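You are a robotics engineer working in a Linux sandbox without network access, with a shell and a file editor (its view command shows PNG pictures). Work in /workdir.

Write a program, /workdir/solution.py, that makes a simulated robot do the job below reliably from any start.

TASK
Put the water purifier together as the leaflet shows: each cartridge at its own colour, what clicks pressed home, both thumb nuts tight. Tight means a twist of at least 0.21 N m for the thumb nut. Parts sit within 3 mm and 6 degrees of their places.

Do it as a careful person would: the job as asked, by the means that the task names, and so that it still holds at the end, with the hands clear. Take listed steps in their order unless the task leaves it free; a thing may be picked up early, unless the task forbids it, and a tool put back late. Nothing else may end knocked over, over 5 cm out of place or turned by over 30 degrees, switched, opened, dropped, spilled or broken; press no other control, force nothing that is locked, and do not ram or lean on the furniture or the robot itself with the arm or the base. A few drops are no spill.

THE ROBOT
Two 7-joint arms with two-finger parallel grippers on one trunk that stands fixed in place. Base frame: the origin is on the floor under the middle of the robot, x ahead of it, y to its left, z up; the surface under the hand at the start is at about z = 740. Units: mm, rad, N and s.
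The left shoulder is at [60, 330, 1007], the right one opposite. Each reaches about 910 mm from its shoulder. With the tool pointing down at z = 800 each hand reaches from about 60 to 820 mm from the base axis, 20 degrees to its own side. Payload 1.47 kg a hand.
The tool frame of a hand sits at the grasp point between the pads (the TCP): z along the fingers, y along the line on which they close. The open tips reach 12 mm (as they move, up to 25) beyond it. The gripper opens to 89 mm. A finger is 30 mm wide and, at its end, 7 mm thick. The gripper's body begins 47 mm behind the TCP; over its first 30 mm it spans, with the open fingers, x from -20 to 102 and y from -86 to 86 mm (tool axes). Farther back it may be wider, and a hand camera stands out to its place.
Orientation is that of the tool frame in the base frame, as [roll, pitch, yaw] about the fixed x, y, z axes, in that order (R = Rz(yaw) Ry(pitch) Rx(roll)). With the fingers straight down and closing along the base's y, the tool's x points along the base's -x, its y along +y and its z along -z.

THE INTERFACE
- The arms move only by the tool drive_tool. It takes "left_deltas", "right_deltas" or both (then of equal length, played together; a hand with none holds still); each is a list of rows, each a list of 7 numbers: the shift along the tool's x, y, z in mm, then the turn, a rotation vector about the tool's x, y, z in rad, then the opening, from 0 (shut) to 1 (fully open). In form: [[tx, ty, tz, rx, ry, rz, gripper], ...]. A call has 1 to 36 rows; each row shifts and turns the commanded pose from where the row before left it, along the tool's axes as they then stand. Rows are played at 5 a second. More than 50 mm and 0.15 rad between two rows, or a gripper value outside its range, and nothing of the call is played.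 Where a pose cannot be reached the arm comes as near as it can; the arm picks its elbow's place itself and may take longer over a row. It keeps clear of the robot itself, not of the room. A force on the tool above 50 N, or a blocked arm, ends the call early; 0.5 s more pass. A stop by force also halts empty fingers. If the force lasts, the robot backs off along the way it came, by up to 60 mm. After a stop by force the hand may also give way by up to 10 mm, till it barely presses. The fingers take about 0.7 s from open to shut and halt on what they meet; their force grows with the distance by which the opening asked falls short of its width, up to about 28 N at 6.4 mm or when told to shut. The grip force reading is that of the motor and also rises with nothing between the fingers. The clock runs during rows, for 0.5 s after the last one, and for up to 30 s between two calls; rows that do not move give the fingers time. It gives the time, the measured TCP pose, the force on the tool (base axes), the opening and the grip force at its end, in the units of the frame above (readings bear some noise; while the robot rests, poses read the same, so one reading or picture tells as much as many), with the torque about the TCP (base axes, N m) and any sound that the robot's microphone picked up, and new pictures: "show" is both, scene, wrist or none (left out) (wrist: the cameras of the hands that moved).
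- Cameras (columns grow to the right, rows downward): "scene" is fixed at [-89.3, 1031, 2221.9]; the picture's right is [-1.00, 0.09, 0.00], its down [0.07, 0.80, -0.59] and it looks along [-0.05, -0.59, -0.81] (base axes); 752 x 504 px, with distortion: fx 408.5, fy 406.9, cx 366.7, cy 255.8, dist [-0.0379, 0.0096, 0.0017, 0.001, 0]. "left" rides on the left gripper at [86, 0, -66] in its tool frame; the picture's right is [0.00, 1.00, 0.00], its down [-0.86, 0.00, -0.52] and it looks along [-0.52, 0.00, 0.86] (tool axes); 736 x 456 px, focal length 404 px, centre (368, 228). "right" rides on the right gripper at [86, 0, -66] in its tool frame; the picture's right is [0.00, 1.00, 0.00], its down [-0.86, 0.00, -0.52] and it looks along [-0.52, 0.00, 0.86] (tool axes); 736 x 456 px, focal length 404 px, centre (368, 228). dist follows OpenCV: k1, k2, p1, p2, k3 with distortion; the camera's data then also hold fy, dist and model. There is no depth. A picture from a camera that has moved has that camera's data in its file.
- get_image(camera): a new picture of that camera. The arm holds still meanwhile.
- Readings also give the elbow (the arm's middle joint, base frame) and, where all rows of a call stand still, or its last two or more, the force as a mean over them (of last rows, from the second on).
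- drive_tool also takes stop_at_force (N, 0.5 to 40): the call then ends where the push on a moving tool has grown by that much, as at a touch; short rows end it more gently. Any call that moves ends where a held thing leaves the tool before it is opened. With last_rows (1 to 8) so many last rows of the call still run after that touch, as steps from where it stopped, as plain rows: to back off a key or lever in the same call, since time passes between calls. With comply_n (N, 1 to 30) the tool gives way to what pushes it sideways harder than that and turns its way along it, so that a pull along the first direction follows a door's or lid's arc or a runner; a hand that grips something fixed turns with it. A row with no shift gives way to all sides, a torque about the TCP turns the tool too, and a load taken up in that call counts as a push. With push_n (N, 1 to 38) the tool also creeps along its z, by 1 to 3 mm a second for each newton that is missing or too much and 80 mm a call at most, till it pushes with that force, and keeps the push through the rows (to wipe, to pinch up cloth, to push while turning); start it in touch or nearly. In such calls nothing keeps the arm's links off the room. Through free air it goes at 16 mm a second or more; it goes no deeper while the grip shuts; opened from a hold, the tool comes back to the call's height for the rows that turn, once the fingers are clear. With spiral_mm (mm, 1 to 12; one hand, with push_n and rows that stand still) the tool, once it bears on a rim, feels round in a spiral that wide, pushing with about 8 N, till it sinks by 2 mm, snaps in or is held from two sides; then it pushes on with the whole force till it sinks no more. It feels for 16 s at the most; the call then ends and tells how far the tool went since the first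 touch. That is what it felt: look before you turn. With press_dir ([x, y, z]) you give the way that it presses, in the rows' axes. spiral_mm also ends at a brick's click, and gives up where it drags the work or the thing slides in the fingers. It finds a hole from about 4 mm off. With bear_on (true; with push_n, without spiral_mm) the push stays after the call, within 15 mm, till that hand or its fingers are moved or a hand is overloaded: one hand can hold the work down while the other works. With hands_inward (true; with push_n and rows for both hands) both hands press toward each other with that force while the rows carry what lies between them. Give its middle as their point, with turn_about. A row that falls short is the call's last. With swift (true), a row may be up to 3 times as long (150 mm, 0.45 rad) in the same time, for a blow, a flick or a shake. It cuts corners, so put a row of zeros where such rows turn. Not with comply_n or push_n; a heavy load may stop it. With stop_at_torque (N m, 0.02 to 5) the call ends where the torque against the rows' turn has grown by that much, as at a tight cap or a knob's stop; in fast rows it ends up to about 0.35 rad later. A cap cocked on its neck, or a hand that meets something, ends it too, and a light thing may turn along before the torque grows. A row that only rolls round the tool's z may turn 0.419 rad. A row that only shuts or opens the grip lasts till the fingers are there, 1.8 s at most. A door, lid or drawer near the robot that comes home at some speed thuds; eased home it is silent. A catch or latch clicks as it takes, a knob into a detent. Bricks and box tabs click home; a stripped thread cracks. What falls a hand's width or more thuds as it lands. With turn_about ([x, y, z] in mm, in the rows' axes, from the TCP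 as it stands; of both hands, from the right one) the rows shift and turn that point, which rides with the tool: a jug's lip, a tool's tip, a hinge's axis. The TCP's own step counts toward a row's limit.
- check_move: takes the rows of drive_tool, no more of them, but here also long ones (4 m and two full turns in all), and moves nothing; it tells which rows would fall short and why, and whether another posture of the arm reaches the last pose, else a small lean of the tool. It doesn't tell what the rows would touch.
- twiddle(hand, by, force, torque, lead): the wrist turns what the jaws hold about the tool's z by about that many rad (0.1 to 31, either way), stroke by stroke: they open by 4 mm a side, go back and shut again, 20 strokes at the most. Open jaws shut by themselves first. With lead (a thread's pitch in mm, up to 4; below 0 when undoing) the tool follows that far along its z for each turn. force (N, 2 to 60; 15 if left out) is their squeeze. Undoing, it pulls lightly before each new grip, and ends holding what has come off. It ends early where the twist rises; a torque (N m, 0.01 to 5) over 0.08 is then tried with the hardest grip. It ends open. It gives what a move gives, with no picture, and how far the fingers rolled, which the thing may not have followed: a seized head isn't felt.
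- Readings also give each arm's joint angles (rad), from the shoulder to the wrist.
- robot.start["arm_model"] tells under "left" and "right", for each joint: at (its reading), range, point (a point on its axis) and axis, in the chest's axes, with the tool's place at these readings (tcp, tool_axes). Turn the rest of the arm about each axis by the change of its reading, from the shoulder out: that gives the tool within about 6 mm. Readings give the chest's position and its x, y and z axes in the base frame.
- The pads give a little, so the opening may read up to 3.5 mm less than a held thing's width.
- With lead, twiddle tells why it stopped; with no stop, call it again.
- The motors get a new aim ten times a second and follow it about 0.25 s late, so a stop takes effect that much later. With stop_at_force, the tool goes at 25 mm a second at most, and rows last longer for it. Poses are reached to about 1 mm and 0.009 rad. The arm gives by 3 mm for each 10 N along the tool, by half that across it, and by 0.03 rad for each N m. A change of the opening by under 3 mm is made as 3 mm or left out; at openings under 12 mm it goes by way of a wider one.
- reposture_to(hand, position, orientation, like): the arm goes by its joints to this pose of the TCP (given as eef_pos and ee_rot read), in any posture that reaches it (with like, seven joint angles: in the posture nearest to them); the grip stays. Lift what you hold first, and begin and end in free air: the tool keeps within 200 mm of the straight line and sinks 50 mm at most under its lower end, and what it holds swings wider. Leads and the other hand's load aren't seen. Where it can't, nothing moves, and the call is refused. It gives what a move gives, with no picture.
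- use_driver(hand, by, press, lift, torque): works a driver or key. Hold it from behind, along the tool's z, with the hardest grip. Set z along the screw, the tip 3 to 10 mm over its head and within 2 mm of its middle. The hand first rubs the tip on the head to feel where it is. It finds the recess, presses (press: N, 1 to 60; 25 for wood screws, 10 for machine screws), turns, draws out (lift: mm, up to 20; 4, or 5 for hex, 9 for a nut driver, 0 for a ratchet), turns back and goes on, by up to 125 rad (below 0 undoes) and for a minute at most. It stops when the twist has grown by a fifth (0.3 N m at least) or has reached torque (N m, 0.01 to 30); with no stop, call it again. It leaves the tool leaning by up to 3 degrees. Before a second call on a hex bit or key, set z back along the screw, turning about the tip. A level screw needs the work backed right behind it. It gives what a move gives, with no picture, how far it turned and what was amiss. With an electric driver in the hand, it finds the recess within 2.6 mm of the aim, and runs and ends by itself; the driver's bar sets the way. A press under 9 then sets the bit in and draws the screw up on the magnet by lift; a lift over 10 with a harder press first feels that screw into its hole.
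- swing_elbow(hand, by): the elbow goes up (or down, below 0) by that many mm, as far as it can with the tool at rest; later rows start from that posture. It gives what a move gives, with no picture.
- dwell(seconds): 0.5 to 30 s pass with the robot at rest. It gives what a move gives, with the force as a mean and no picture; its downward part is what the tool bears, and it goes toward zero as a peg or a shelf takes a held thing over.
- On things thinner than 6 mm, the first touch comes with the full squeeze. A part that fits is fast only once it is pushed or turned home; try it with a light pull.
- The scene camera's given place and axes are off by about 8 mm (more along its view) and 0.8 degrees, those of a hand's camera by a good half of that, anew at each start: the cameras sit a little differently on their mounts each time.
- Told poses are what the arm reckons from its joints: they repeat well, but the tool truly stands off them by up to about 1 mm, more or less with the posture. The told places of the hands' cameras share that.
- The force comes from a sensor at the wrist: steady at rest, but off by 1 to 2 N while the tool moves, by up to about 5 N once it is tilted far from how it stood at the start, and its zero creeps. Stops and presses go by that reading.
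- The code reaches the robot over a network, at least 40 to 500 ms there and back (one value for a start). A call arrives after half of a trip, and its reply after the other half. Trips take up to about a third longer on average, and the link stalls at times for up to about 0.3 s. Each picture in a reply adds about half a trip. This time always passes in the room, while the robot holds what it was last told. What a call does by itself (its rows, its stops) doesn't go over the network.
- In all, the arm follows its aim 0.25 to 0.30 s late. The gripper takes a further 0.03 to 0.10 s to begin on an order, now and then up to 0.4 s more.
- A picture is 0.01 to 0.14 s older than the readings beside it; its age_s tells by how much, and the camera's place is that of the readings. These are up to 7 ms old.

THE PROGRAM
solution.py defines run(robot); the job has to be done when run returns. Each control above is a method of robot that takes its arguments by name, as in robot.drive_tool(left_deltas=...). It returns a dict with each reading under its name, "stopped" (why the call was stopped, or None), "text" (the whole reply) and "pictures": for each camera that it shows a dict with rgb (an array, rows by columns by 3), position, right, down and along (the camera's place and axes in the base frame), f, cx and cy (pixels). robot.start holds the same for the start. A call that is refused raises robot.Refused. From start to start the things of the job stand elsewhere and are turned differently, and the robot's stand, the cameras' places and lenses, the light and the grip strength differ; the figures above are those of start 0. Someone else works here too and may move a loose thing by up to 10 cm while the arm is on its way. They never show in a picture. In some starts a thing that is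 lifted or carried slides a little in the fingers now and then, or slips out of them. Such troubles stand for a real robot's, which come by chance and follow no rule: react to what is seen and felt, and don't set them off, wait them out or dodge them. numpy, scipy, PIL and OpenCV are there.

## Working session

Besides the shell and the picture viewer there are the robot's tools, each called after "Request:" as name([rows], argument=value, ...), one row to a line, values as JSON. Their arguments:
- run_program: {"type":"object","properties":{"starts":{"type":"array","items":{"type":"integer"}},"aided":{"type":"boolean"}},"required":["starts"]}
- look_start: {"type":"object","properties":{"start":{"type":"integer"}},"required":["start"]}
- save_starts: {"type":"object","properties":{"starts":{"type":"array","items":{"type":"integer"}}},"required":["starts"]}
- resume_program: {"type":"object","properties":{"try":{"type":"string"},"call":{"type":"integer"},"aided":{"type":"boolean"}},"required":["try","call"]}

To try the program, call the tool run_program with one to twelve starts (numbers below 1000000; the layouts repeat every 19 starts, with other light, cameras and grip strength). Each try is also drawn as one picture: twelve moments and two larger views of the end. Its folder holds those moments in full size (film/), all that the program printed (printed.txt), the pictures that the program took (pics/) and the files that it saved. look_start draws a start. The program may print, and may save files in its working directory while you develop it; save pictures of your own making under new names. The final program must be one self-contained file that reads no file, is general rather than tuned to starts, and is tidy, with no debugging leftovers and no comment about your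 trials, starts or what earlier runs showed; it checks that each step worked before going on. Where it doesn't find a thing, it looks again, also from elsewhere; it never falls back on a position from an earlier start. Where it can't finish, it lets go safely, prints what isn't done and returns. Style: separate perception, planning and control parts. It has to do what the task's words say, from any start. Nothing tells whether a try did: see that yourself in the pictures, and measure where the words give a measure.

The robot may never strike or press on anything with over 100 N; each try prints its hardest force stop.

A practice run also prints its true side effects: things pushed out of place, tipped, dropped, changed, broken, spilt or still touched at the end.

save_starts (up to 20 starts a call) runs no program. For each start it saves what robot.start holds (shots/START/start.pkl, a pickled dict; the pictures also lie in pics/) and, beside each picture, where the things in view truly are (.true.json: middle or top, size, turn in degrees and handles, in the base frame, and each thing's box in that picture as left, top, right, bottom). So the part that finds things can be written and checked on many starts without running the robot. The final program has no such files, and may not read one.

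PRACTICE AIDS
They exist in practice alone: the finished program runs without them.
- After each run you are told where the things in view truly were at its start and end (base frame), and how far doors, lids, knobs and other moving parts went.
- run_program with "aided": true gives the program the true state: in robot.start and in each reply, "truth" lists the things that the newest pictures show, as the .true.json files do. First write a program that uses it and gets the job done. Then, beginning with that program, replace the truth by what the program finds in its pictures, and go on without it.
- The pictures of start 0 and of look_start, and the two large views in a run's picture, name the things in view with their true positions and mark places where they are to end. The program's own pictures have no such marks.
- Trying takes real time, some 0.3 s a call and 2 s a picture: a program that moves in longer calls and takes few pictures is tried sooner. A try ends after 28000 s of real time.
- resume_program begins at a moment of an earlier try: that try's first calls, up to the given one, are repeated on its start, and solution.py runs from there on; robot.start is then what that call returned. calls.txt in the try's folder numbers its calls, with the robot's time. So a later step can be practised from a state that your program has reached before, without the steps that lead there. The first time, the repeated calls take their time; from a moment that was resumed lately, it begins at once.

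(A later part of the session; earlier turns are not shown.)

```bash
cd /workdir; cat src/f_control.py
```

```text
# ======================================================================================
# Control
# ======================================================================================

class Mishap(Exception):
    """A step did not go as planned. The job can go on from a fresh look."""


class Refusal(Mishap):
    """The robot did not take a call; nothing has moved."""


class Rig:
    """The robot, its newest readings, and whether the last thing heard was a part clicking home."""

    def __init__(self, robot):
        self.robot, self.reply, self.clicked = robot, robot.start, False

    def call(self, name, **arguments):
        try:
            self.reply = getattr(self.robot, name)(**arguments)
        except self.robot.Refused as refusal:
            raise Refusal(f"the robot refused a move: {refusal}") from refusal
        sounds = " ".join(line for line in self.reply["text"].splitlines() if line.startswith("heard"))
        for sound in re.findall("snap|click|pop", sounds):
            self.clicked = sound != "pop"
        stop = self.reply["stopped"] or ""
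        if any(word in stop for word in ("left the tool", "limit", "blocked")):
            raise Mishap(stop)
        return bool(stop)


class Hand:
    """One arm with its gripper and camera."""

    def __init__(self, rig, side, arm, eye):
        self.rig, self.side, self.arm, self.eye = rig, side, arm, eye
        self.outward = 1 if side == "left" else -1
        self.asked, self.aim, self.parked = FULL_OPENING, None, False
        self.part, self.part_in_tool, self.part_width = None, None, None

    def reading(self, name):
        return np.array(self.rig.reply[f"{self.side}_{name}"], float)

    @property
    def pose(self):
        return frame(self.reading("eef_pos"), Rotation.from_euler("xyz", self.reading("ee_rot")).as_matrix())

    @property
    def commanded(self):
        """The pose from which the next row starts. It is steadier than the measured one."""
        return self.pose if self.aim is None else self.aim

    @property
    def joints(self):
        return self.reading("joint angles")

    @property
    def width(self):
        return float(self.reading("gripper_width"))

    def play(self, steps, **options):
        """Plays steps (shift and turn in the tool's axes). Tells whether a stop ended them."""
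        rows = [[*map(float, step), self.asked / FULL_OPENING] for step in steps]
        aim, self.aim, self.parked = self.commanded, None, False
        stopped = any(self.rig.call("drive_tool", **{self.side + "_deltas": rows[k:k + 36]}, **options)
                      for k in range(0, len(rows), 36))
        if not stopped and "push_n" not in options:
            self.aim = functools.reduce(np.matmul, frame(steps[:, :3], turn(steps[:, 3:])), aim)
        return stopped

    def follow(self, poses, **options):
        poses = np.concatenate([self.commanded[None], poses])
        steps = inverse(poses[:-1]) @ poses[1:]
        return self.play(np.c_[steps[:, :3, 3], turn_vector(steps[:, :3, :3])], **options)

    def glide(self, target, step=30.0, **options):
        """Goes straight to a pose. Tells whether a stop ended the move."""
        return self.follow(between(self.commanded, target, step, 0.12), **options)

    def swing(self, target, posture):
        """Goes by the joints to a pose in free air, or else by rows along the same way."""
        self.aim, self.parked = None, False
        try:
            self.rig.call("reposture_to", hand=self.side, position=target[:3, 3].tolist(), like=posture.tolist(),
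                          orientation=Rotation.from_matrix(target[:3, :3]).as_euler("xyz").tolist())
            self.aim = target
        except Refusal:
            way = [self.pose, *self.arm.chain(np.linspace(self.joints, posture, 12)[1:-1])[0], target]
            self.follow(np.concatenate([between(a, b, 30, 0.12) for a, b in zip(way, way[1:])]))
        self.expect(target)

    def expect(self, target):
        distance, angle = gap(self.pose, target)
        if distance > 6 or angle > 0.08:
            self.aim = None
            raise Mishap(f"the {self.side} hand fell short by {distance:.0f} mm")

    def open(self, width):
        if abs(width - self.asked) > 2:
            self.asked = min(width, FULL_OPENING)
            self.play(np.zeros((1, 6)))

    def shut(self):
        self.asked = 0.0
        self.play(np.zeros((1, 6)))

    def holds(self, width):
        return -5 < self.width - width < 4

    def look(self):
        parked = self.parked
        self.play(np.zeros((1, 6)), show="wrist")
        self.parked = parked
        view = View(self.rig.reply["pictures"][self.side], self.eye, self.pose, self.width)
        if self.aim is None or gap(self.aim, view.tool)[0] > 1.5:
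            self.aim = view.tool
        return view

    def feel_in(self, width):
        """Feels round in a spiral for the opening on whose rim the held part bears."""
        self.play(np.zeros((3, 6)), push_n=10, spiral_mm=width, press_dir=(-self.pose[2, :3]).tolist())
        self.ease()

    def ease(self):
        """Takes back as much of the command as makes the tool press down."""
        if gap(self.commanded, self.pose)[0] > 3:
            self.glide(self.pose, 8)
        for _ in range(8):
            force = self.reading("contact_force")[2]
            if force < 7:
                return
            self.glide(shifted(self.commanded, 0.4 * force * EZ))
            self.aim = None

    def body(self):
        """Balls round the hand and what it holds."""
        width = float(round(self.width))
        if self.part is None:
            return hand_balls(width, width)
        return np.vstack([hand_balls(width, width), balls(1, place(self.part_in_tool, self.part.kind.skin))])


# Where each camera looks at first: offset from the base (ahead, outward), yaw, tilt, distance.
FIRST_LOOKS = ((630, 60), (630, 220), (480, 100), (700, 150))
BASE_LOOKS = ((-36, 0, -80, -15, 300), (-36, 30, 90, 35, 300))
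TABLE_LOOKS = ((40, 290, 0, -5, 360), (-180, 250, 0, 5, 360), (-20, 330, -70, 25, 330))
PARKING = (280, 450, 1080)
NUT_WIDTH, NUT_OPENING, PITCH, TIGHT, WRIST_RANGE = 29.0, 42.0, 1.25, 0.32, 2.7
HARD_PRESS, RISKY, MOST_MISHAPS, MOST_MOVES = 34.0, 30.0, 25, 110


class Job:
    """Puts the kit together, step by step."""

    def __init__(self, robot):
        self.rig, self.scene = Rig(robot), Scene()
        self.planner = Planner(self.scene, robot.start)
        self.hands = {side: Hand(self.rig, side, self.planner.arms[side], self.scene.eyes[side])
                      for side in SIDES}
        self.steps = []

    # ---- Getting about

    def park(self, hand):
        if not hand.parked:
            target = frame(np.multiply(PARKING, (1, hand.outward, 1)), turn(np.pi * EX))
            self.go(hand, target, hand.arm.posture(target[None])[0][0])
            hand.parked = True

    def travel(self, hand, target, posture):
        """Takes a hand through free air to a pose, with the other one out of the way."""
        for other in self.hands.values():
            if other is not hand:
                self.park(other)
        self.go(hand, target, posture)

    def go(self, hand, target, posture):
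        if self.scene.board is None:
            hand.swing(target, posture)
            return
        room = Room(self.scene, hand.part)
        way = self.planner.route(hand.side, hand.joints, target, posture, hand.body(), room, hand.part is not None)
        if way is None:
            raise Mishap(f"no free way for the {hand.side} hand")
        if gap(hand.pose, way[0][0])[0] > 8:
            hand.glide(way[0][0])
        for corner in way[1:]:
            hand.swing(*corner)
        if max(np.divide(gap(hand.pose, target), (2, 0.02))) > 1:
            hand.glide(target, 20)
        hand.expect(target)

    def look_from(self, hand, tool, posture):
        """A list with the view from a pose; it is empty if the hand does not get there."""
        try:
            hand.open(FULL_OPENING if self.is_free(hand) else hand.asked)
            self.travel(hand, tool, posture)
        except Mishap:
            self.recover()
            return []
        hand.open(FULL_OPENING)
        return [hand.look()]

    def looks_round(self, point):
        """Yields the growing list of views of a point from several sides."""
        views = []
        for yaws, tilt in (((180, 150, 210), 0), ((90, 110, 130), 25), ((270, 250, 230), 25), ((180, 160, 200), -20)):
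            tools = np.array([viewpoint(point, rad(yaw), rad(tilt), 300) for yaw in yaws])
            found = self.planner.best_posture(tools, FULL_OPENING)
            if found is not None:
                views = views + self.look_from(self.hands[found[0]], *found[1:])
                yield views

    def is_free(self, hand):
        return self.scene.board is None or Room(self.scene).free(carried(hand.pose[None], hand.body()), 40)[0] > 30

    # ---- Finding things

    def survey_view(self, hand, point, yaw, tilt, distance):
        tool = viewpoint(point, np.pi + hand.outward * rad(yaw), rad(tilt), distance)
        postures, reached = hand.arm.posture(tool[None])
        return self.look_from(hand, tool, postures[0]) if reached[0] else []

    def survey_side(self, hand, looks):
        views = []
        for ahead, outward, *direction in looks:
            offset = (ahead, hand.outward * outward, 0)
            views += self.survey_view(hand, self.scene.base.pose[:3, 3] + offset, *direction)
        return views

    def survey(self):
        """Finds the base, calibrates the cameras on it, and finds the parts and the furniture."""
        scene, views = self.scene, []
        for (x, y), hand in itertools.product(FIRST_LOOKS, self.hands.values()):
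            views = self.survey_view(hand, np.array([x, hand.outward * y, TABLE_TOP + BOARD_THICKNESS]), 0, 0, 390)
            if views and scene.find_base(views[0]):
                break
        else:
            raise Mishap("the base is not to be seen")
        other, = set(self.hands.values()) - {hand}
        views += self.survey_side(hand, BASE_LOOKS + TABLE_LOOKS)
        views += self.survey_side(other, ((-15, 60, 0, 0, 390), *BASE_LOOKS, *TABLE_LOOKS))
        if not scene.calibrate(views):
            raise Mishap("the views of the base do not agree")
        scene.find_board(views)
        scene.map_furniture(views)
        scene.find_missing(views)
        self.steps = leaflet(scene.socket_paints)

    def search(self, part, slots):
        """Looks for a part near where it was last seen, then all over the table."""
        scene, views = self.scene, []
        hints = [scene.base.pose @ shifted(slot.home, slot.thread * EZ) for slot in slots]
        if part.last_seen is not None:
            near = np.array([*part.last_seen[:2], TABLE_TOP + 20])
            for views in self.looks_round(near):
                if len(views) > 1 and scene.find(part, views, near, 220, CLEAR, hints):
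                    break
            if part.pose is not None or scene.find(part, views, near, 300, SURE, hints):
                scene.audit(views, part)
                return
        for hand in self.hands.values():
            views = self.survey_side(hand, TABLE_LOOKS + BASE_LOOKS)
            if scene.find(part, views, hints=hints):
                scene.audit(views, part)
                return
        for x, y in itertools.product((380, 560, 780), (150, -150, 420, -420)):
            views = max(itertools.islice(self.looks_round(np.array([x, y, TABLE_TOP])), 2), key=len, default=[])
            if scene.find(part, views):
                return
        raise Mishap(f"the {part.kind.name} is not to be seen")

    def search_base(self):
        for views in self.looks_round(place(self.scene.base.pose, BASE.middle)):
            if len(views) > 1 and self.scene.refind_base(views):
                self.scene.base_doubtful = False
                return
        raise Mishap("the base is not to be seen")

    # ---- Handling

    def approach(self, move, opening):
        """Brings a hand in front of a part. Gives the tool's pose at the part as it is seen
        from there, or None if the part no longer lies as it did."""
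        scene, hand, part = self.scene, self.hands[move.side], move.part
        start = backed(move.pick.tool, LOOK_BACK)
        if opening < hand.asked:
            hand.open(opening)
        self.travel(hand, start, hand.arm.solve(move.pick.joints[None], start)[0][0])
        hand.open(opening)
        view, tool_in_part = hand.look(), inverse(part.pose) @ move.pick.tool
        scene.audit([view], part)
        if BASE.shape.distance(place(inverse(scene.base.pose), part.centre[None]))[0] < 40:
            scene.track_base(view)
        if not scene.confirm(part, view):
            return None
        tool = part.pose @ tool_in_part
        if gap(backed(tool, LOOK_BACK), hand.pose)[0] > 2:
            hand.glide(backed(tool, LOOK_BACK - 5))
        return tool

    def grasp(self, move):
        """Closes a hand on a part. Tells whether it did; it doesn't if the part has been moved."""
        hand, part = self.hands[move.side], move.part
        self.planner.failures.append((move.side, move.pick.tool))
        tool = self.approach(move, self.planner.opening(move))
        if tool is None:
            self.planner.failures.pop()
            return False
        part.misses += 1
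        if hand.glide(tool, 4, stop_at_force=6) and gap(hand.pose, tool)[0] > 3:
            raise Mishap(f"a finger met something on its way to the {part.kind.name}")
        hand.shut()
        if not hand.holds(move.grip.width):
            raise Mishap(f"the fingers did not close on the {part.kind.name}")
        centred = inverse(hand.pose) @ tool
        hand.part, hand.part_width = part, move.grip.width
        hand.part_in_tool = frame(centred[:3, 3] * (1, 0, 1)) @ inverse(move.grip.settled)
        self.planner.failures.pop()
        part.misses, self.rig.clicked = 0, False
        return True

    def drag(self, move):
        """Draws a part that can't be gripped as it lies into the open, under a fingertip."""
        hand, part = self.hands[move.side], move.part
        tool = self.approach(move, 0.0)
        if tool is None:
            return
        part.misses, shift = 0, (move.drop.tool - move.pick.tool)[:3, 3]
        hand.glide(backed(tool, 10), 10, stop_at_force=5)
        if hand.glide(shifted(tool, -8 * EZ), 2, stop_at_force=3):
            hand.glide(shifted(hand.pose, -3 * EZ))
            hand.glide(shifted(hand.commanded, shift), 4, stop_at_force=9)
        part.pose = shifted(part.pose, (hand.pose - tool)[:3, 3] * (1, 1, 0))
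        hand.glide(backed(hand.pose, LOOK_BACK), 15)
        part.lose()

    def look_in_hand(self, hand):
        """Finds how the part sits in the hand now, and gives the view."""
        view = hand.look()
        hand.part.pose = view.tool @ hand.part_in_tool
        if not hand.holds(hand.part_width) or not self.scene.track_held(hand.part, view):
            raise Mishap(f"the {hand.part.kind.name} is not in the hand as it should be")
        hand.part_in_tool = inverse(view.tool) @ hand.part.pose
        return view

    def carry(self, hand, pose, rise, posture):
        """Brings the part in a hand to `rise` mm over a pose."""
        target = shifted(pose @ inverse(hand.part_in_tool), rise * EZ)
        postures, reached = hand.arm.solve(posture[None], target, 12)
        if not reached[0]:
            raise Mishap(f"the {hand.part.kind.name} can't be brought there as it is held")
        self.travel(hand, target, postures[0])

    def release(self, hand):
        """Lets go and draws back. Gives a view of the part."""
        part = hand.part
        part.pose = hand.pose @ hand.part_in_tool
        hand.ease()
        hand.open(hand.width + 10)
        hand.part = None
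        hand.glide(backed(hand.commanded, LOOK_BACK), 15)
        return hand.look()

    def set_down(self, hand, drop):
        part = hand.part
        self.carry(hand, drop.pose, LIFT, drop.joints)
        self.scene.audit([self.look_in_hand(hand)], part)
        tool = drop.pose @ inverse(hand.part_in_tool)
        hand.glide(shifted(tool, (SOCKET_DEPTH + 4) * EZ), 10)
        resting = self.scene.sinking(part.kind, drop.pose) > -2
        hand.glide(shifted(tool, -3 * resting * EZ), 2, stop_at_force=4)
        if part.kind is SPOUT and hand.pose[2, 3] - tool[2, 3] > 8:
            hand.feel_in(5)
        self.scene.confirm(part, self.release(hand))

    def aim(self, hand, slot):
        """Brings the held part just over its slot by sight. Gives the tool's pose at home."""
        for _ in range(3):
            view = self.look_in_hand(hand)
            if not self.scene.track_base(view):
                self.scene.base_doubtful = True
                raise Mishap("the base is not where it was")
            home = self.scene.home_for(hand.part, slot) @ inverse(hand.part_in_tool)
            height = hand.pose[2, 3] - home[2, 3]
            amiss = moved(hand.part.kind, hand.part.pose, shifted(home, height * EZ) @ hand.part_in_tool)
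            if amiss > 2:
                hand.glide(shifted(home, (slot.lead + 10) * EZ), 10)
            else:
                break
        hand.glide(shifted(home, (slot.lead + 4) * EZ), 5)
        return home

    def press(self, hand, home, force):
        """Pushes straight down until the force is reached."""
        depth = hand.pose[2, 3] - home[2, 3] + 1.3 * force + 6
        hand.glide(shifted(hand.commanded, -depth * EZ), max(2, depth / 35), stop_at_force=force, comply_n=3)
        hand.ease()

    def insert(self, hand, slot):
        """Puts the held part into its slot and presses it home."""
        def on_rim():
            return hand.pose[2, 3] - home[2, 3] > slot.lead - 4

        for attempt in range(4):
            home = self.aim(hand, slot)
            hand.glide(shifted(home, -3 * EZ), 2, stop_at_force=5, comply_n=3)
            if on_rim() and (attempt or not slot.guides):
                hand.feel_in(3 + attempt)
            if slot.guides or not on_rim():
                self.press(hand, home, slot.force)
                if slot.clicks and not self.rig.clicked:
                    self.press(hand, home, HARD_PRESS)
                if self.rig.clicked or hand.pose[2, 3] - home[2, 3] < slot.thread + 3:
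                    return
            if hand.glide(shifted(home, (slot.lead + HOVER) * EZ), 4, stop_at_force=10):
                self.press(hand, home, slot.force)
                return
        raise Mishap(f"the {slot.kind.name} would not go in")

    def check(self, part, slot, view):
        """Books a part as fitted if the view shows it at home."""
        scene, clicked = self.scene, self.rig.clicked
        scene.track_base(view)
        home = scene.home_for(part, slot)
        part.pose = shifted(home, slot.thread * EZ)
        jolts = [np.array([0, 0, z, 0, 0, 0]) for z in (5, 10, 16)]
        guess = scene.track(part, view, (1, 1, 3, 0.03, 0.03, 0.02), jolts)
        if not scene.convincing(part.kind, guess, 0.4):
            part.lose()
            return
        part.take(guess)
        amiss = guess.strayed()
        near = norm(amiss[:3]) < (4 if clicked or slot.thread else 2.5) and norm(amiss[3:5]) < 0.08
        if near and (clicked or not slot.clicks or slot.pressed):
            slot.part, part.slot = part, slot

    def shift(self, move):
        """Carries out one move of a part."""
        hand, part, slot = self.hands[move.side], move.part, move.slot
        if not self.grasp(move):
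            return
        if move.drop is move.pick:
            home = self.scene.home_for(part, slot) @ inverse(hand.part_in_tool)
            hand.glide(shifted(home, (hand.pose[2, 3] - home[2, 3]) * EZ), 2)
            self.press(hand, home, HARD_PRESS if slot.clicks else slot.force)
            slot.pressed = True
            self.check(part, slot, self.release(hand))
            return
        if hand.glide(shifted(hand.commanded, LIFT * EZ), 5, stop_at_force=7):
            raise Mishap(f"the {part.kind.name} does not come up")
        self.look_in_hand(hand)
        if slot is None:
            self.set_down(hand, move.drop)
        else:
            self.carry(hand, move.drop.pose, slot.lead + HOVER, move.drop.joints)
            self.insert(hand, slot)
            self.check(part, slot, self.release(hand))

    # ---- The nuts

    def tighten(self, slot):
        scene, part = self.scene, slot.part
        found = self.planner.twisting(place(part.pose, 3 * EZ))
        if found is None:
            raise Mishap("no hand reaches the thumb nut")
        side, tool, posture = found
        hand = self.hands[side]
        hand.open(NUT_OPENING)
        self.travel(hand, backed(tool, TWIST_BACK), posture)
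        view, offset = hand.look(), tool[:3, 3] - part.pose[:3, 3]
        scene.track_base(view)
        guess = scene.track(part, view, (0.5, 0.5, 5, 0.02, 0.02, 0.02))
        if not scene.convincing(NUT, guess, 0.4):
            part.lose()
            return
        home = scene.home_for(part, slot)
        left = np.clip(guess.pose[2, 3] - home[2, 3], 0, slot.thread + 2)
        tool = frame(home[:3, 3] + offset + left * EZ, tool[:3, :3])
        hand.glide(backed(tool, 18))
        if hand.glide(tool, 4, stop_at_force=6):
            raise Mishap("a finger met something on its way to the thumb nut")
        sense = np.sign(hand.arm.axes[6] @ hand.arm.tool[:3, 2])
        for _ in range(16):
            hand.open(NUT_OPENING)
            self.roll(hand, -WRIST_RANGE - sense * hand.joints[6])
            hand.shut()
            if not hand.holds(NUT_WIDTH):
                raise Mishap("the fingers did not close on the thumb nut")
            stroke = WRIST_RANGE - sense * hand.joints[6]
            sink = min(stroke * PITCH / (2 * np.pi), max(0, hand.pose[2, 3] - home[2, 3] - offset[2]))
            if self.roll(hand, stroke, sink, stop_at_torque=0.13) and self.snug(hand, sense):
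                break
        else:
            raise Mishap("the thumb nut does not come tight")
        hand.open(NUT_OPENING)
        hand.glide(backed(hand.pose, TWIST_BACK), 15)
        part.pose = home
        guess = scene.track(part, hand.look(), (0.5, 0.5, 5, 0.02, 0.02, 0.02))
        slot.tight = guess.pose[2, 3] - home[2, 3] < 2.5

    @staticmethod
    def roll(hand, angle, sink=0.0, **options):
        count = int(np.ceil(abs(angle) / 0.4))
        return count > 0 and hand.play(np.tile([0, 0, sink, 0, 0, angle], (count, 1)) / count, **options)

    def snug(self, hand, sense):
        """Turns on in small steps. Tells whether the twist has reached what is wanted."""
        while sense * hand.joints[6] < WRIST_RANGE + 0.15:
            twist = hand.reading("wrist_torque") @ -hand.pose[:3, 2]
            if twist >= TIGHT:
                return True
            self.roll(hand, np.clip(TIGHT - twist, 0.05, 0.2))
        return False

    # ---- The whole job

    def recover(self):
        """Frees the hands after a mishap; a part that is still held is set down."""
        for hand in self.hands.values():
            if hand.part is not None and hand.holds(hand.part_width):
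                with contextlib.suppress(Mishap):
                    self.put_aside(hand)
            with contextlib.suppress(Mishap):
                self.let_go(hand)

    def put_aside(self, hand):
        part, tool = hand.part, inverse(hand.part_in_tool)
        part.pose = hand.pose @ hand.part_in_tool
        if not hand.glide(shifted(hand.pose, LIFT * EZ), 5, stop_at_force=12):
            key = hand.side, Grip(tool, tool, hand.part_width)
            moves = self.planner.detours(part, {key: Station(part.pose, hand.pose, hand.joints, 0)})
            if moves:
                drop = min(moves, key=lambda move: move.cost).drop
                self.carry(hand, drop.pose, LIFT + 15, drop.joints)

    def let_go(self, hand):
        """Lowers what a hand still holds until it rests, opens, and draws back."""
        part = hand.part
        if part is not None:
            try:
                if hand.holds(hand.part_width):
                    hand.glide(shifted(hand.pose, (TABLE_TOP + 10 - hand.pose[2, 3]) * EZ), 3, stop_at_force=5)
            finally:
                part.pose, hand.part = hand.pose @ hand.part_in_tool, None
                part.lose()
        if not hand.parked:
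            hand.ease()
            if not hand.asked:
                hand.open(hand.width + 10)
            if not self.is_free(hand):
                hand.glide(backed(hand.pose, LOOK_BACK), 15)

    def open_slots(self):
        """The slots of the first step that is not done."""
        for step in self.steps:
            slots = [slot for slot in step if slot.part is None or (slot.thread and not slot.tight)]
            if slots:
                return slots
        return []

    def advance(self, slots):
        """Does the next thing that a step needs."""
        scene = self.scene
        if scene.base_doubtful:
            self.search_base()
        loose = [slot for slot in slots if slot.part is not None]
        if loose:
            self.tighten(loose[0])
            return
        parts = [part for part in scene.parts if part.slot is None and any(s.kind is part.kind for s in slots)]
        lost = [part for part in parts if part.pose is None]
        if lost:
            self.search(lost[0], [slot for slot in slots if slot.kind is lost[0].kind])
            return
        moves = [self.planner.plan(part, [s for s in slots if s.kind is part.kind]) for part in parts if part.misses < 3]
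        move = min(filter(None, moves), key=lambda move: move.cost, default=None)
        drags = filter(None, map(self.planner.drag, parts)) if move is None or move.cost > RISKY else iter(())
        drag = next(drags, None)
        if drag is not None:
            self.drag(drag)
        elif move is not None:
            self.shift(move)
        else:
            for part in parts:
                part.lose()
                part.misses = 0
            raise Mishap(f"no way to take the {parts[0].kind.name}")

    def review(self):
        """Looks the purifier over. Tells whether every part is still in its place."""
        for hand in self.hands.values():
            views = self.survey_side(hand, BASE_LOOKS[:1])
            if views and self.scene.track_base(views[0]):
                self.scene.audit(views)
        return not self.open_slots()

    def do(self):
        """Works until all is done or too much has gone wrong."""
        mishaps = 0
        for _ in range(MOST_MOVES):
            try:
                if not self.steps:
                    self.survey()
                elif self.open_slots():
                    self.advance(self.open_slots())
                elif self.review():
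                    return
            except Mishap as mishap:
                print("Setback:", mishap)
                mishaps += 1
                if mishaps > (MOST_MISHAPS if self.steps else 2):
                    return
                self.recover()

    def finish(self):
        """Gets the hands clear and tells what is left to do."""
        self.recover()
        for hand in self.hands.values():
            with contextlib.suppress(Mishap):
                self.park(hand)
        slots = [slot for step in self.steps for slot in step]
        left = [f"fit the {slot.kind.name}" for slot in slots if slot.part is None]
        left += ["tighten the thumb nut" for slot in slots if slot.thread and not slot.tight]
        if not slots:
            print("Not done: the kit was not made out, so nothing is fitted.")
        else:
            print("Not done: " + ", ".join(left) + "." if left else "The purifier is put together.")


def run(robot):
    job = Job(robot)
    try:
        job.do()
    finally:
        job.finish()
```

```bash
cd /workdir; cat src/e_plan.py
```

```text
# ======================================================================================
# Planning
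# ======================================================================================

FULL_OPENING = 89.0
LOOK_BACK, TWIST_BACK, LIFT, HOVER, DRAG = 50.0, 30.0, 25.0, 14.0, 60.0
MOST_LEAN = rad(62)
CAMERA_PLACE, CAMERA_SLANT = np.array([86.0, 0.0, -66.0]), rad(31.2)


class Arm:
    """The kinematics of one arm, for stacks of postures."""

    def __init__(self, start, side):
        model = start["arm_model"][side]
        chest = frame(start["chest position"], Rotation.from_matrix(np.transpose(start["chest axes"])).as_matrix())
        self.zero, (self.low, self.high) = np.array(model["at"]), np.transpose(model["range"])
        self.pivots = place(chest, np.array(model["point"]))
        self.axes = unit(np.array(model["axis"]) @ chest[:3, :3].T)
        self.tool = chest @ frame(model["tcp"], Rotation.from_matrix(np.transpose(model["tool_axes"])).as_matrix())
        self.shoulder = self.pivots[0]
        self.span = norm(self.pivots[3] - self.shoulder) + norm(self.pivots[5] - self.pivots[3])

    def chain(self, joints):
        """The tool's poses, and the joints' pivots and axes."""
        rotation, shift = np.tile(np.eye(3), (len(joints), 1, 1)), np.zeros((len(joints), 3))
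        pivots, axes = np.empty((2, len(joints), 7, 3))
        for k, (pivot, axis) in enumerate(zip(self.pivots, self.axes)):
            pivots[:, k], axes[:, k] = rotation @ pivot + shift, rotation @ axis
            cross, angle = np.cross(np.eye(3), axis), (joints[:, k] - self.zero[k])[:, None, None]
            rotation = rotation @ (np.eye(3) + np.sin(angle) * cross + (1 - np.cos(angle)) * (cross @ cross))
            shift = pivots[:, k] - rotation @ pivot
        return frame(shift, rotation) @ self.tool, pivots, axes

    def solve(self, joints, poses, rounds=8, tidy=0.0):
        """The postures nearest to the given ones that reach poses, and whether they do."""
        for count in range(rounds):
            tools, pivots, axes = self.chain(joints)
            rest = poses[..., :3, :3] @ np.swapaxes(tools[:, :3, :3], 1, 2)
            error = np.c_[(poses[..., :3, 3] - tools[:, :3, 3]) / 300, turn_vector(rest)]
            slopes = np.concatenate([np.cross(axes, tools[:, None, :3, 3] - pivots) / 300, axes], 2)
            jacobian = np.swapaxes(slopes, 1, 2)
            wish = -tidy * (count < rounds - 5) * (joints * np.eye(7)[2])[..., None]
            change = (wish + slopes @ np.linalg.solve(jacobian @ slopes + 5e-4 * np.eye(6),
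                                                      error[..., None] - jacobian @ wish))[..., 0]
            change *= np.minimum(1, 0.4 / (abs(change).max(1, keepdims=True) + 1e-9))
            joints = np.clip(joints + change, self.low + 0.05, self.high - 0.05)
        return joints, norm(error, axis=1) * 300 < 0.6

    def posture(self, poses):
        """The elbow-up postures that reach poses, and whether they do."""
        wrist = place(poses, -250 * EZ) - self.shoulder
        bearing = np.arctan2(wrist[:, 1], wrist[:, 0])
        yaw = np.arctan2(-poses[:, 0, 1] - poses[:, 1, 0], poses[:, 1, 1] - poses[:, 0, 0])
        joints, sense = np.tile([0, 0.5, 0, 1.5, 0, 1.2, 0], (len(poses), 1)), np.sign(self.axes[0, 2])
        joints[:, 0], joints[:, 6] = sense * bearing, sense * (bearing - yaw) % (2 * np.pi) - np.pi
        return self.solve(joints, poses, 24, 0.3)

    def stretch(self, joints):
        """How far the wrist is from its greatest distance to the shoulder."""
        return self.span - norm(self.chain(joints)[1][:, 5] - self.shoulder, axis=1)

    def strain(self, joints):
        """A cost for being near the end of the reach or of a joint's range."""
        slack = np.minimum(joints - self.low, self.high - joints).min(1)
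        return ((30 - self.stretch(joints)).clip(0) / 16) ** 2 + ((0.4 - slack).clip(0) / 0.14) ** 2

    def across(self, tools, free=100):
        """A cost for working on the other arm's side."""
        return ((-np.sign(self.shoulder[1]) * tools[:, 1, 3] - free).clip(0) / 60) ** 2

    def forearm(self, joints):
        """Balls (x, y, z, radius) round the forearm and wrist."""
        pivots = self.chain(joints)[1]
        share = np.linspace(0.25, 1, 4)[:, None]
        centres = pivots[:, None, 3] * (1 - share) + pivots[:, None, 5] * share
        return np.dstack([centres, np.full(centres.shape[:2], 52.0)])


def balls(radius, centres):
    return np.c_[centres, np.full(len(centres), radius)]


def carried(poses, body):
    """Balls given in the frame of poses, in the outer frame."""
    centres = place(poses, body[:, :3])
    return np.concatenate([centres, np.broadcast_to(body[:, 3:], (*centres.shape[:-1], 1))], -1)


HOUSING = np.vstack([balls(6, box((-14, 14), np.linspace(-47, 47, 9), [-53])),
                     *[balls(r, box([0], np.linspace(r - 53, 53 - r, 4), [z]))
                       for r, z in ((22, -69), (27, -92), (31, -116), (35, -142))],
                     balls(14, box([-41], (-22, 0, 22), (-92, -108))),
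                     balls(10, box((73, 94), (-5, 5), (-73, -88))),
                     balls(13, np.linspace((36, 0, -115), (66, 0, -92), 3)),
                     balls(45, box([0], [0], (-175, -210, -245)))])


@functools.lru_cache(None)
def hand_balls(opening, width):
    """Balls round a hand at an opening, with its tips as far out as when shut to a width."""
    half, tip = opening / 2, finger_tip(width)
    elbow = np.array([0, np.interp(opening, (0, 27, 49, 89), (46, 57, 65, 79)),
                      np.interp(opening, (0, 27, 49, 89), (-46, -48, -54, -68))])
    finger = np.vstack([balls(0, box((-15.5, 15.5), (half, half + 7), [tip])),
                        balls(0, box((-8.5, 8.5), [half + 14.5], [tip - 7])),
                        balls(3.5, box((-12, -4, 4, 12), [half + 3.5], tip - 3.5 - 8 * np.arange(5))),
                        balls(7.2, box([0], [half + 7.3], tip - 14 - 8 * np.arange(5))),
                        balls(7, box((-7, 7), [half + 9], np.linspace(tip - 47, -50, 3))),
                        balls(7, np.linspace((0, half + 12, tip - 47), elbow, 4)[1:]),
                        balls(7, np.linspace(elbow, (0, 50, -100), 4)[1:-1])])
    return np.vstack([finger, finger * (1, -1, 1, 1), HOUSING])


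def clearance(body, things, most):
    """How far each of a stack of ball sets (n, k, 4) stays from shapes at given poses."""
    room = np.full(body.shape[:2], float(most))
    for shape, pose in things:
        low = body[..., 2] - body[..., 3] < place(pose, shape.corners)[:, 2].max() + most
        local, radii = place(inverse(pose), body[low][:, :3]), body[low][:, 3]
        near = (abs(local - shape.centre) < shape.half + (radii + most)[:, None]).all(1)
        low[low] = near
        room[low] = np.minimum(room[low], shape.distance(local[near]) - radii[near])
    return room.min(1)


class Room:
    """What a hand may run into, leaving out the given parts."""

    def __init__(self, scene, *but):
        self.scene = scene
        parts = [part for part in scene.parts if part.pose is not None and part not in but]
        self.loose = [(part.kind.shape, part.pose) for part in parts if part.slot is None]
        self.firm = [(part.kind.shape, part.pose) for part in parts if part.slot is not None]
        self.firm += [(BASE.shape, scene.base.pose), *scene.stands.items()]

    def above_ground(self, body):
        table = (body[..., 2] - body[..., 3]).min(1) - self.scene.board[2, 3] + BOARD_THICKNESS
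        return np.minimum(table, clearance(body, [(BOARD_SHAPE, self.scene.board)], 40))

    def beside_furniture(self, body):
        """Furniture is taken to be as high as a basket at its edge, and to rise inward."""
        depth = self.scene.into_furniture(body[..., :3])
        top = TABLE_TOP + np.maximum(85 + 0.35 * depth, 1.4 * depth).clip(85, 275)
        return (np.maximum(-depth, body[..., 2] - top) - body[..., 3]).min(1)

    def free(self, body, most):
        return np.min([self.above_ground(body), self.beside_furniture(body),
                       clearance(body, self.firm + self.loose, most)], 0)

    def crowding(self, body):
        """A cost for coming near things. Loose ones may be brushed aside if need be."""
        cost = np.where(self.above_ground(body) < 1.5, np.inf, 0)
        for distance, least in ((lambda b: clearance(b, self.firm, 6), 0),
                                (lambda b: clearance(b, self.loose, 6), -12),
                                (lambda b: self.beside_furniture(b) + 4, -8)):
            left = np.isfinite(cost)
            room = distance(body[left])
            cost[left] += np.where(room < least, np.inf, 0.25 * (6 - room).clip(0) + (room < 0) * (5 - room))
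        return cost


# ---- Grips

def holds(kind):
    """The ways to take a part: closing axis, width, the way down, the point to pinch,
    how far the fingers may go past that point, and a cost."""
    if kind is LINK:
        return [(EX, 23.6, s * EZ, (0, y, 10), 7, abs(y) / 12) for s in (1, -1) for y in (0, -22, 22)] + [
            (EZ, 20, EX, (0, 0, 10), 8.8, 0), (EY, 85.4, EX, (0, 0, 10), 8.8, 3),
            (EX, 23.6, EY, (0, -8, 10), 10, 0), (EZ, 20, EY, (0, -8, 10), 10, 0)]
    if kind is BAR:
        return [(EX, 26.2, -EZ, (0, 0, 3), past, cost) for past, cost in ((9.5, 0), (1.2, 3))]
    if kind is NUT:
        return [(EX, 29, down, (0, 0, 9), past - less, less / 2) for less in (0, 3)
                for down, past in ((-EZ, 6), (EZ, 3.5), (EY, 11))] + [(EZ, 14.9, EY, (0, 0, 7.5), 11, 1)]
    if kind is KNOB:
        return [(EX, 31.4, down, (0, 0, 11), past - less, less / 3) for less in (0, 4)
                for down, past in ((-EZ, 7), (EZ, 8), (EY, 12))]
    if kind is GRID:
        return [(closing, width, down, (0, 0, 10), past, cost) for closing, width in ((EY, 74.8), (EX, 52.8))
                for down, past, cost in ((-EZ, 0, 0), (-EZ, 6.5, 0.5), (EZ, 7, 0))] + [
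            (EY, 74.8, EX, (0, 0, 9), 8, 0), (EZ, 20.5, EX, (0, 0, 10), 8, 1)]
    if kind is SPOUT:
        return [(EX, 10, -EZ, (0, 0, 50.5), 8, 0), (EX, 10, -EZ, (0, 0, 72), 8, 1.5)] + [
            (EY, 23.8, s * EX, (0, 0, 30), 6, 2) for s in (1, -1)]
    return [(EX, 46.6, -EZ, (0, 0, 66), 10, 0)] + [
        (EX, 46.6, EY, (0, 0, z), past, cost + more) for z, cost in ((68, 0), (48, 0.7), (25, 2))
        for past, more in ((19.5, 0), (11, 2))]


def tool_on(hold, lean, roll):
    """The tool's pose in a part's frame for a hold, leaning about and across the closing axis."""
    closing, width, down, point, past, _ = hold
    across = np.cross(closing, down)
    rotation = turn(roll * across) @ turn(lean * closing) @ np.c_[across, closing, down]
    tip, half = finger_tip(width), width / 2 + 11
    deepest = (box((-15.5, 15.5), (-half, half), [tip]) @ rotation.T @ down).max()
    pinch = rotation @ (np.clip(-20 * np.sin(lean), -8, 8), 0, tip - 8)
    return frame(point - pinch + (pinch @ down + past - deepest) * down, rotation)


class Grip:
    """The tool's pose in a part's frame as it closes, and once the part has settled in it.
    An exact grip holds the part surely enough to fit it."""

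    def __init__(self, pose, settled, width, cost=0.0, exact=True):
        self.pose, self.settled, self.width, self.cost, self.exact = pose, settled, width, cost, exact
        self.opening = min(width + 8, FULL_OPENING)


@functools.lru_cache(None)
def grips_of(kind):
    grips = []
    rolls = rad([0, 10, -10, 17, -17, 24, -24] if kind.turns else [0])
    for hold, lean, roll, flip in itertools.product(
            holds(kind), rad([0, 10, -10, 20, -20, 32, -32, 45, -45, 58, -58]), rolls, (0, np.pi)):
        closing, width, down, point, _, cost = hold
        pose = tool_on(hold, lean, roll) @ spin(flip * EZ)
        settled = turned(pose, -roll / 2 * np.cross(closing, down), point)
        blind = kind is SPOUT and place(pose, CAMERA_PLACE)[1] > 30
        grips.append(Grip(pose, settled, width, cost + 10 * abs(roll) + 3 * blind, not roll or kind is BAR))
    room = clearance(carried(np.array([g.pose for g in grips]), HOUSING), [(kind.shape, frame())], 6)
    return [grip for grip, distance in zip(grips, room) if distance > 4]


@functools.lru_cache(None)
def touches():
    """The ways to set the shut fingertips on a point from above."""
    poses = [spin(yaw * EZ) @ tool_on((EX, 0, -EZ, np.zeros(3), 0, 0), lean, roll)
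             for yaw in np.arange(12) * np.pi / 6
             for lean, roll in rad([(0, 0), (25, 0), (-25, 0), (45, 0), (-45, 0), (0, 25), (0, -25)])]
    return [Grip(pose, pose, 0.0) for pose in poses]


def likenesses(kind, pose):
    """All poses in which a part fills the same space."""
    count = kind.turns or 24
    first = 0 if kind.turns or abs(pose[2, 2]) > 0.999 else np.arctan2(-pose[2, 0], pose[2, 1])
    poses = pose @ spin((first + np.arange(count) * 2 * np.pi / count)[:, None] * EZ)
    return np.concatenate([poses, poses @ turned(frame(), np.pi * EY, kind.middle)]) if kind is BAR else poses


class Station:
    """Where a hand takes or leaves a part: the part's pose, the tool's and the arm's."""

    def __init__(self, pose, tool, joints, cost):
        self.pose, self.tool, self.joints, self.cost = pose, tool, joints, cost


class Move:
    """One carry of a part, to its slot or (with no slot) to a free spot on the table."""

    def __init__(self, part, side, grip, pick, drop, slot):
        self.part, self.side, self.grip, self.pick, self.drop, self.slot = part, side, grip, pick, drop, slot
        self.cost = grip.cost + pick.cost + drop.cost


class Planner:
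    DETOUR = 4.0

    def __init__(self, scene, start):
        self.scene, self.arms = scene, {side: Arm(start, side) for side in SIDES}
        self.failures = []

    def stations(self, room, grips, poses, rise, lean_cost, picking=False, sides=SIDES, costs=0.0):
        """For each side and grip, the best station among those at the given poses of a part.
        The hand has to be able to draw back from there, and to go up by `rise`."""
        relations = np.array([grip.pose if picking else grip.settled for grip in grips])
        tools = poses[None] @ relations[:, None]
        lean = np.arccos(-tools[..., 2, 2].clip(-1, 1))
        cost = np.where(lean < MOST_LEAN, lean_cost * ((lean / rad(45)) ** 2 + (lean / rad(52)) ** 6) + costs, np.inf)
        for sizes in {(grip.opening, grip.width) for grip in grips}:
            alike = np.array([(grip.opening, grip.width) == sizes for grip in grips])[:, None]
            worst = np.zeros(cost.shape)
            for way in (tools, backed(tools, 25), backed(tools, LOOK_BACK), shifted(tools, rise * EZ)):
                left = alike & np.isfinite(cost + worst)
                worst[left] = np.maximum(worst[left], room.crowding(carried(way[left], hand_balls(*sizes))))
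            cost += worst
        found = {}
        for side in sides:
            arm = self.arms[side]
            near = norm(place(tools, -247 * EZ) - arm.shoulder, axis=-1) < arm.span + 80
            rows, columns = np.nonzero(np.isfinite(cost) & near)
            if not len(rows):
                continue
            chosen = tools[rows, columns]
            joints, reached = arm.posture(chosen)
            strain = arm.strain(joints)
            for way in (backed(chosen, LOOK_BACK), shifted(chosen, rise * EZ)):
                others, also = arm.solve(joints, way)
                reached, strain = reached & also, np.maximum(strain, arm.strain(others))
            total = cost[rows, columns] + strain + arm.across(chosen) + room.crowding(arm.forearm(joints))
            for failed_side, failed in self.failures:
                total += 3 * (failed_side == side) * (norm(chosen[:, :3, 3] - failed[:3, 3], axis=1) < 25) * (
                    norm(chosen[:, :3, :3] - failed[:3, :3], axis=(1, 2)) < 0.6)
            for k in np.argsort(-total):
                if reached[k] and np.isfinite(total[k]):
                    found[side, grips[rows[k]]] = Station(poses[columns[k]], chosen[k], joints[k], total[k])
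        return found

    def picks(self, part):
        found = self.stations(Room(self.scene, part), grips_of(part.kind),
                              likenesses(part.kind, part.pose), LIFT, 0.8, picking=True)
        return dict(sorted(found.items(), key=lambda item: item[0][1].cost + item[1].cost))

    def plan(self, part, slots):
        """The best next move of a part toward one of the slots, or None."""
        picks, room, moves = self.picks(part), Room(self.scene, part), []
        if not picks:
            return None
        for slot in slots:
            offset = part.pose[:3, 3] - (self.scene.base.pose @ slot.home)[:3, 3]
            if norm(offset[:2]) < 4 and offset[2] < slot.lead - 4 and part.pose[2, 2] > 0.97:
                key, pick = next(iter(picks.items()))
                return Move(part, *key, pick, pick, slot)
        exact = list({grip: None for _, grip in picks if grip.exact})
        for slot in slots if exact else ():
            goal = self.scene.base.pose @ slot.home
            drops = self.stations(room, exact, likenesses(part.kind, goal), slot.lead + HOVER, 2.0)
            moves += [Move(part, *key, picks[key], drops[key], slot) for key in drops if key in picks]
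        (_, grip), pick = next(iter(picks.items()))
        if not moves or min(move.cost for move in moves) > grip.cost + pick.cost + self.DETOUR:
            moves += self.detours(part, dict(list(picks.items())[:80]))
        return min(moves, key=lambda move: move.cost, default=None)

    def detours(self, part, picks):
        """Moves to a free spot that both arms reach, with the part as nearly upright as can be."""
        kind, room, moves = part.kind, Room(self.scene, part), []
        grips, sides = list({grip: None for _, grip in picks}), {side for side, _ in picks}
        if kind is SPOUT and SPOUT_HOLDER in self.scene.stands:
            holder = self.scene.stands[SPOUT_HOLDER]
            costs = self.DETOUR + 8 * (gap(part.pose, holder)[0] < 5)
            drops = self.stations(room, [grip for grip in grips if grip.exact], np.array([holder, holder @ spin(np.pi * EZ)]),
                                  LIFT, 0.6, sides=sides, costs=costs)
            moves = [Move(part, *key, picks[key], drops[key], None) for key in drops if key in picks]
            if moves:
                return moves
        spots = self.free_spots(room, kind)
        already = norm(spots[:, :2] - part.centre[:2], axis=1).min() < 30
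        for rest in sorted(rests_of(kind, -EY), key=lambda rest: -rest[2]):
            if rest[2] < part.pose[2, 2] - 0.3 or (rest[2] < 1 and moves and rest[2] < moves[0].drop.pose[2, 2] - 0.3):
                break
            yaws = turn(np.arange(0, 2 * np.pi, np.pi / 8)[:, None] * EZ) @ turn(shortest_turn(rest, EZ))
            lowest = (kind.shape.corners @ rest).min()
            poses = np.concatenate([frame(spot - (yaws @ kind.shape.centre) * (1, 1, 0) + (height - lowest) * EZ, yaws)
                                    for spot in spots for height in (0, 7)])
            costs = 2.0 * (np.arange(len(poses)) // len(yaws) % 2) + 0.7 * (poses[:, 0, 2] + (rest[2] < 1))
            costs += self.DETOUR * (2 - rest[2]) + 8 * (already and rest[2] < part.pose[2, 2] + 0.3)
            drops = self.stations(room, grips, poses, LIFT, 0.6, sides=sides, costs=costs)
            moves += [Move(part, *key, picks[key], drops[key], None) for key in drops if key in picks]
        return moves

    def drag(self, part):
        """A move that draws a part into the open under a fingertip, or None."""
        room, solid = Room(self.scene, part), part.kind.shape.solids[0]
        middle = place(part.pose, solid.centre)
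        top = solid.span(solid.centre[None], solid.centre + 200 * part.pose[2, :3], 0)[1][0] * 200
        touch = frame(middle + top * EZ)
        shifts = ring(DRAG, 0, count=16)
        skin = place(part.pose, part.kind.skin) + 2 * EZ
        bodies = [balls(0, (skin + share * shift)) for share in (0, 0.25, 0.5, 0.75, 1) for shift in shifts]
        firm = np.minimum(clearance(np.array(bodies), room.firm, 40), room.beside_furniture(np.array(bodies)))
        firm = firm.reshape(5, -1)
        far = np.min([norm((middle + shifts - arm.shoulder)[:, :2], axis=1) for arm in self.arms.values()], 0)
        costs = ((np.minimum(firm[0], 0) - firm.min(0)).clip(0) - 0.15 * firm[-1] + 0.04 * abs(far - 480)
                 - 0.05 * clearance(np.array(bodies[-16:]), room.loose, 40))
        starts, moves = self.stations(room, touches(), touch[None], LIFT, 0.8), []
        for k in np.argsort(costs)[:6] if starts else ():
            halfway, ends = (self.stations(room, touches(), shifted(touch, share * shifts[k])[None], LIFT, 0, costs=costs[k])
                             for share in (0.5, 1))
            moves += [Move(part, *key, starts[key], ends[key], None) for key in ends if key in starts and key in halfway]
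        return min(moves, key=lambda move: move.cost, default=None)

    def free_spots(self, room, kind, count=2):
        """Bare places on the table in easy reach of both arms."""
        scene = self.scene
        spots = box(np.arange(340, 561, 20), np.arange(-240, 241, 20), [scene.board[2, 3] - BOARD_THICKNESS])
        body = balls(0, spots + 8 * EZ)[:, None]
        size = min(kind.shape.radius, 60)
        reach = np.array([norm((spots - arm.shoulder)[:, :2], axis=1) for arm in self.arms.values()])
        merit = (clearance(body, room.firm + room.loose, 130) - 0.15 * abs(reach - 500).sum(0)
                 - scene.into_furniture(spots).clip(-110, None)
                 - 100 * (clearance(body - (0, 0, 4, 0), [(BOARD_SHAPE, scene.board)], 99) < size + 25))
        chosen = []
        for _ in range(count):
            chosen.append(spots[merit.argmax()])
            merit = merit - 50 * (norm(spots - chosen[-1], axis=1) < 70)
        return np.array(chosen)

    def route(self, side, joints, target, posture, body, room, loaded):
        """A way from a posture to a target pose: a straight leg out, swings by the joints,
        and a straight leg in. Gives the corners between them as (pose, posture)."""
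        arm = self.arms[side]

        def corners(joints, tool):
            way = EZ if loaded else -tool[:3, 2]
            inward = unit((arm.shoulder - tool[:3, 3]) * (1, 1, 0))
            shifts = np.array([along * way + up * EZ + pull * inward for along, up, pull in
                               ((0, 0, 0), (25, 0, 0), (50, 0, 0), (80, 0, 0), (120, 0, 0), (170, 0, 0),
                                (30, 50, 0), (50, 110, 0), (0, 5, 40), (30, 0, 40), (70, 0, 50),
                                (110, 0, 70), (160, 0, 90), (60, 170, 110))])
            postures, good = np.tile(joints, (len(shifts), 1)), np.ones(len(shifts), bool)
            least = min(free(postures[:1])[0] - 1.5, 6)
            for share in np.linspace(1 / 8, 1, 8):
                postures, reached = arm.solve(postures, shifted(tool, share * shifts), 6)
                good &= reached & (free(postures) > least)
            good[0] = True
            return [(norm(s), shifted(tool, s), q, distance)
                    for s, q, distance, ok in zip(shifts, postures, free(postures), good) if ok]

        def free(postures):
            return np.minimum(room.free(carried(arm.chain(postures)[0], body), 30),
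                              room.free(arm.forearm(postures), 30))

        @functools.lru_cache(None)
        def swing(first, second):
            postures = np.linspace(first, second, int(abs(np.subtract(first, second)).max() / 0.04) + 2)
            tools = arm.chain(postures)[0][:, :3, 3]
            astray = norm(tools - np.linspace(tools[0], tools[-1], len(tools)), axis=1).max() > 170
            sunk = tools[:, 2].min() < tools[[0, -1], 2].min() - 35
            return -np.inf if astray or sunk else free(postures).min()

        start = arm.chain(joints[None])[0][0]
        if abs(joints - posture).max() < 0.25 and swing(tuple(joints), tuple(posture)) > 4:
            return [(start, joints)]
        pairs = sorted(itertools.product(corners(joints, start), corners(posture, target)),
                       key=lambda pair: pair[0][0] + pair[1][0])
        for margin, humps in ((22, [0]), (22, [60, 140]), (10, [0, 60, 140]), (3, [0, 60, 140])):
            for (_, first, leave, room1), (_, last, arrive, room2) in pairs:
                for hump in humps if min(room1, room2) >= margin else ():
                    way = [(first, leave), (last, arrive)]
                    if hump:
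                        middle = (leave + arrive)[None] / 2
                        over = arm.chain(middle)[0][0]
                        over[:3, 3] = (first[:3, 3] + last[:3, 3]) / 2 + hump * EZ
                        middle, reached = arm.solve(middle, over)
                        if not reached[0]:
                            continue
                        way.insert(1, (over, middle[0]))
                    if all(swing(tuple(a[1]), tuple(b[1])) >= margin for a, b in zip(way, way[1:])):
                        return way
        return None

    def opening(self, move):
        """The widest opening, up to a point, with which the fingers come down as freely."""
        tools = np.array([move.pick.tool, backed(move.pick.tool, 25), backed(move.pick.tool, LOOK_BACK)])
        room, width = Room(self.scene, move.part), move.grip.width
        openings = [min(width + more, FULL_OPENING) for more in (8, 13, 18)]
        costs = [room.crowding(carried(tools, hand_balls(opening, width))).max() for opening in openings]
        return max(opening for opening, cost in zip(openings, costs) if cost <= costs[0] + 0.2)

    def best_posture(self, tools, opening, sides=SIDES):
        """Of the given poses in free air, the easiest: side, pose and posture. None if none."""
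        room, best = Room(self.scene), (np.inf, None)
        free = room.free(carried(tools, hand_balls(opening, opening)), 30) > 12
        for side in sides:
            arm = self.arms[side]
            joints, reached = arm.posture(tools)
            cost = np.where(reached & free, arm.strain(joints) + arm.across(tools, -50), np.inf)
            if cost.min() < best[0]:
                best = cost.min(), (side, tools[cost.argmin()], joints[cost.argmin()])
        return best[1]

    def twisting(self, post):
        """Side, pose and posture for turning a nut, with the wrist wound back all the way.
        The tool leans a little only where it could not reach otherwise."""
        for lean in rad([0, 1.5, 3, 4.5, 6, 8]):
            for side, arm in sorted(self.arms.items(), key=lambda item: norm(item[1].shoulder - post)):
                outward = unit((post - arm.shoulder) * (1, 1, 0))
                tool = frame(post, turn(lean * np.cross(outward, EZ)) @ np.c_[outward, np.cross(-EZ, outward), -EZ])
                tool = backed(tool, finger_tip(29))
                joints, reached = arm.posture(np.array([backed(tool, TWIST_BACK), tool]))
                if reached.all() and arm.stretch(joints).min() > 5:
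                    return side, tool, joints[0]
        return None


def viewpoint(target, yaw, tilt, distance):
    """The tool's pose from which its camera sees a point, looking `tilt` off straight down."""
    rotation = turn(yaw * EZ) @ turn((np.pi + CAMERA_SLANT - tilt) * EY)
    camera = rotation @ CAMERA_PLACE
    return frame(target - camera - distance * rotation @ turn(-CAMERA_SLANT * EY) @ EZ, rotation)
```

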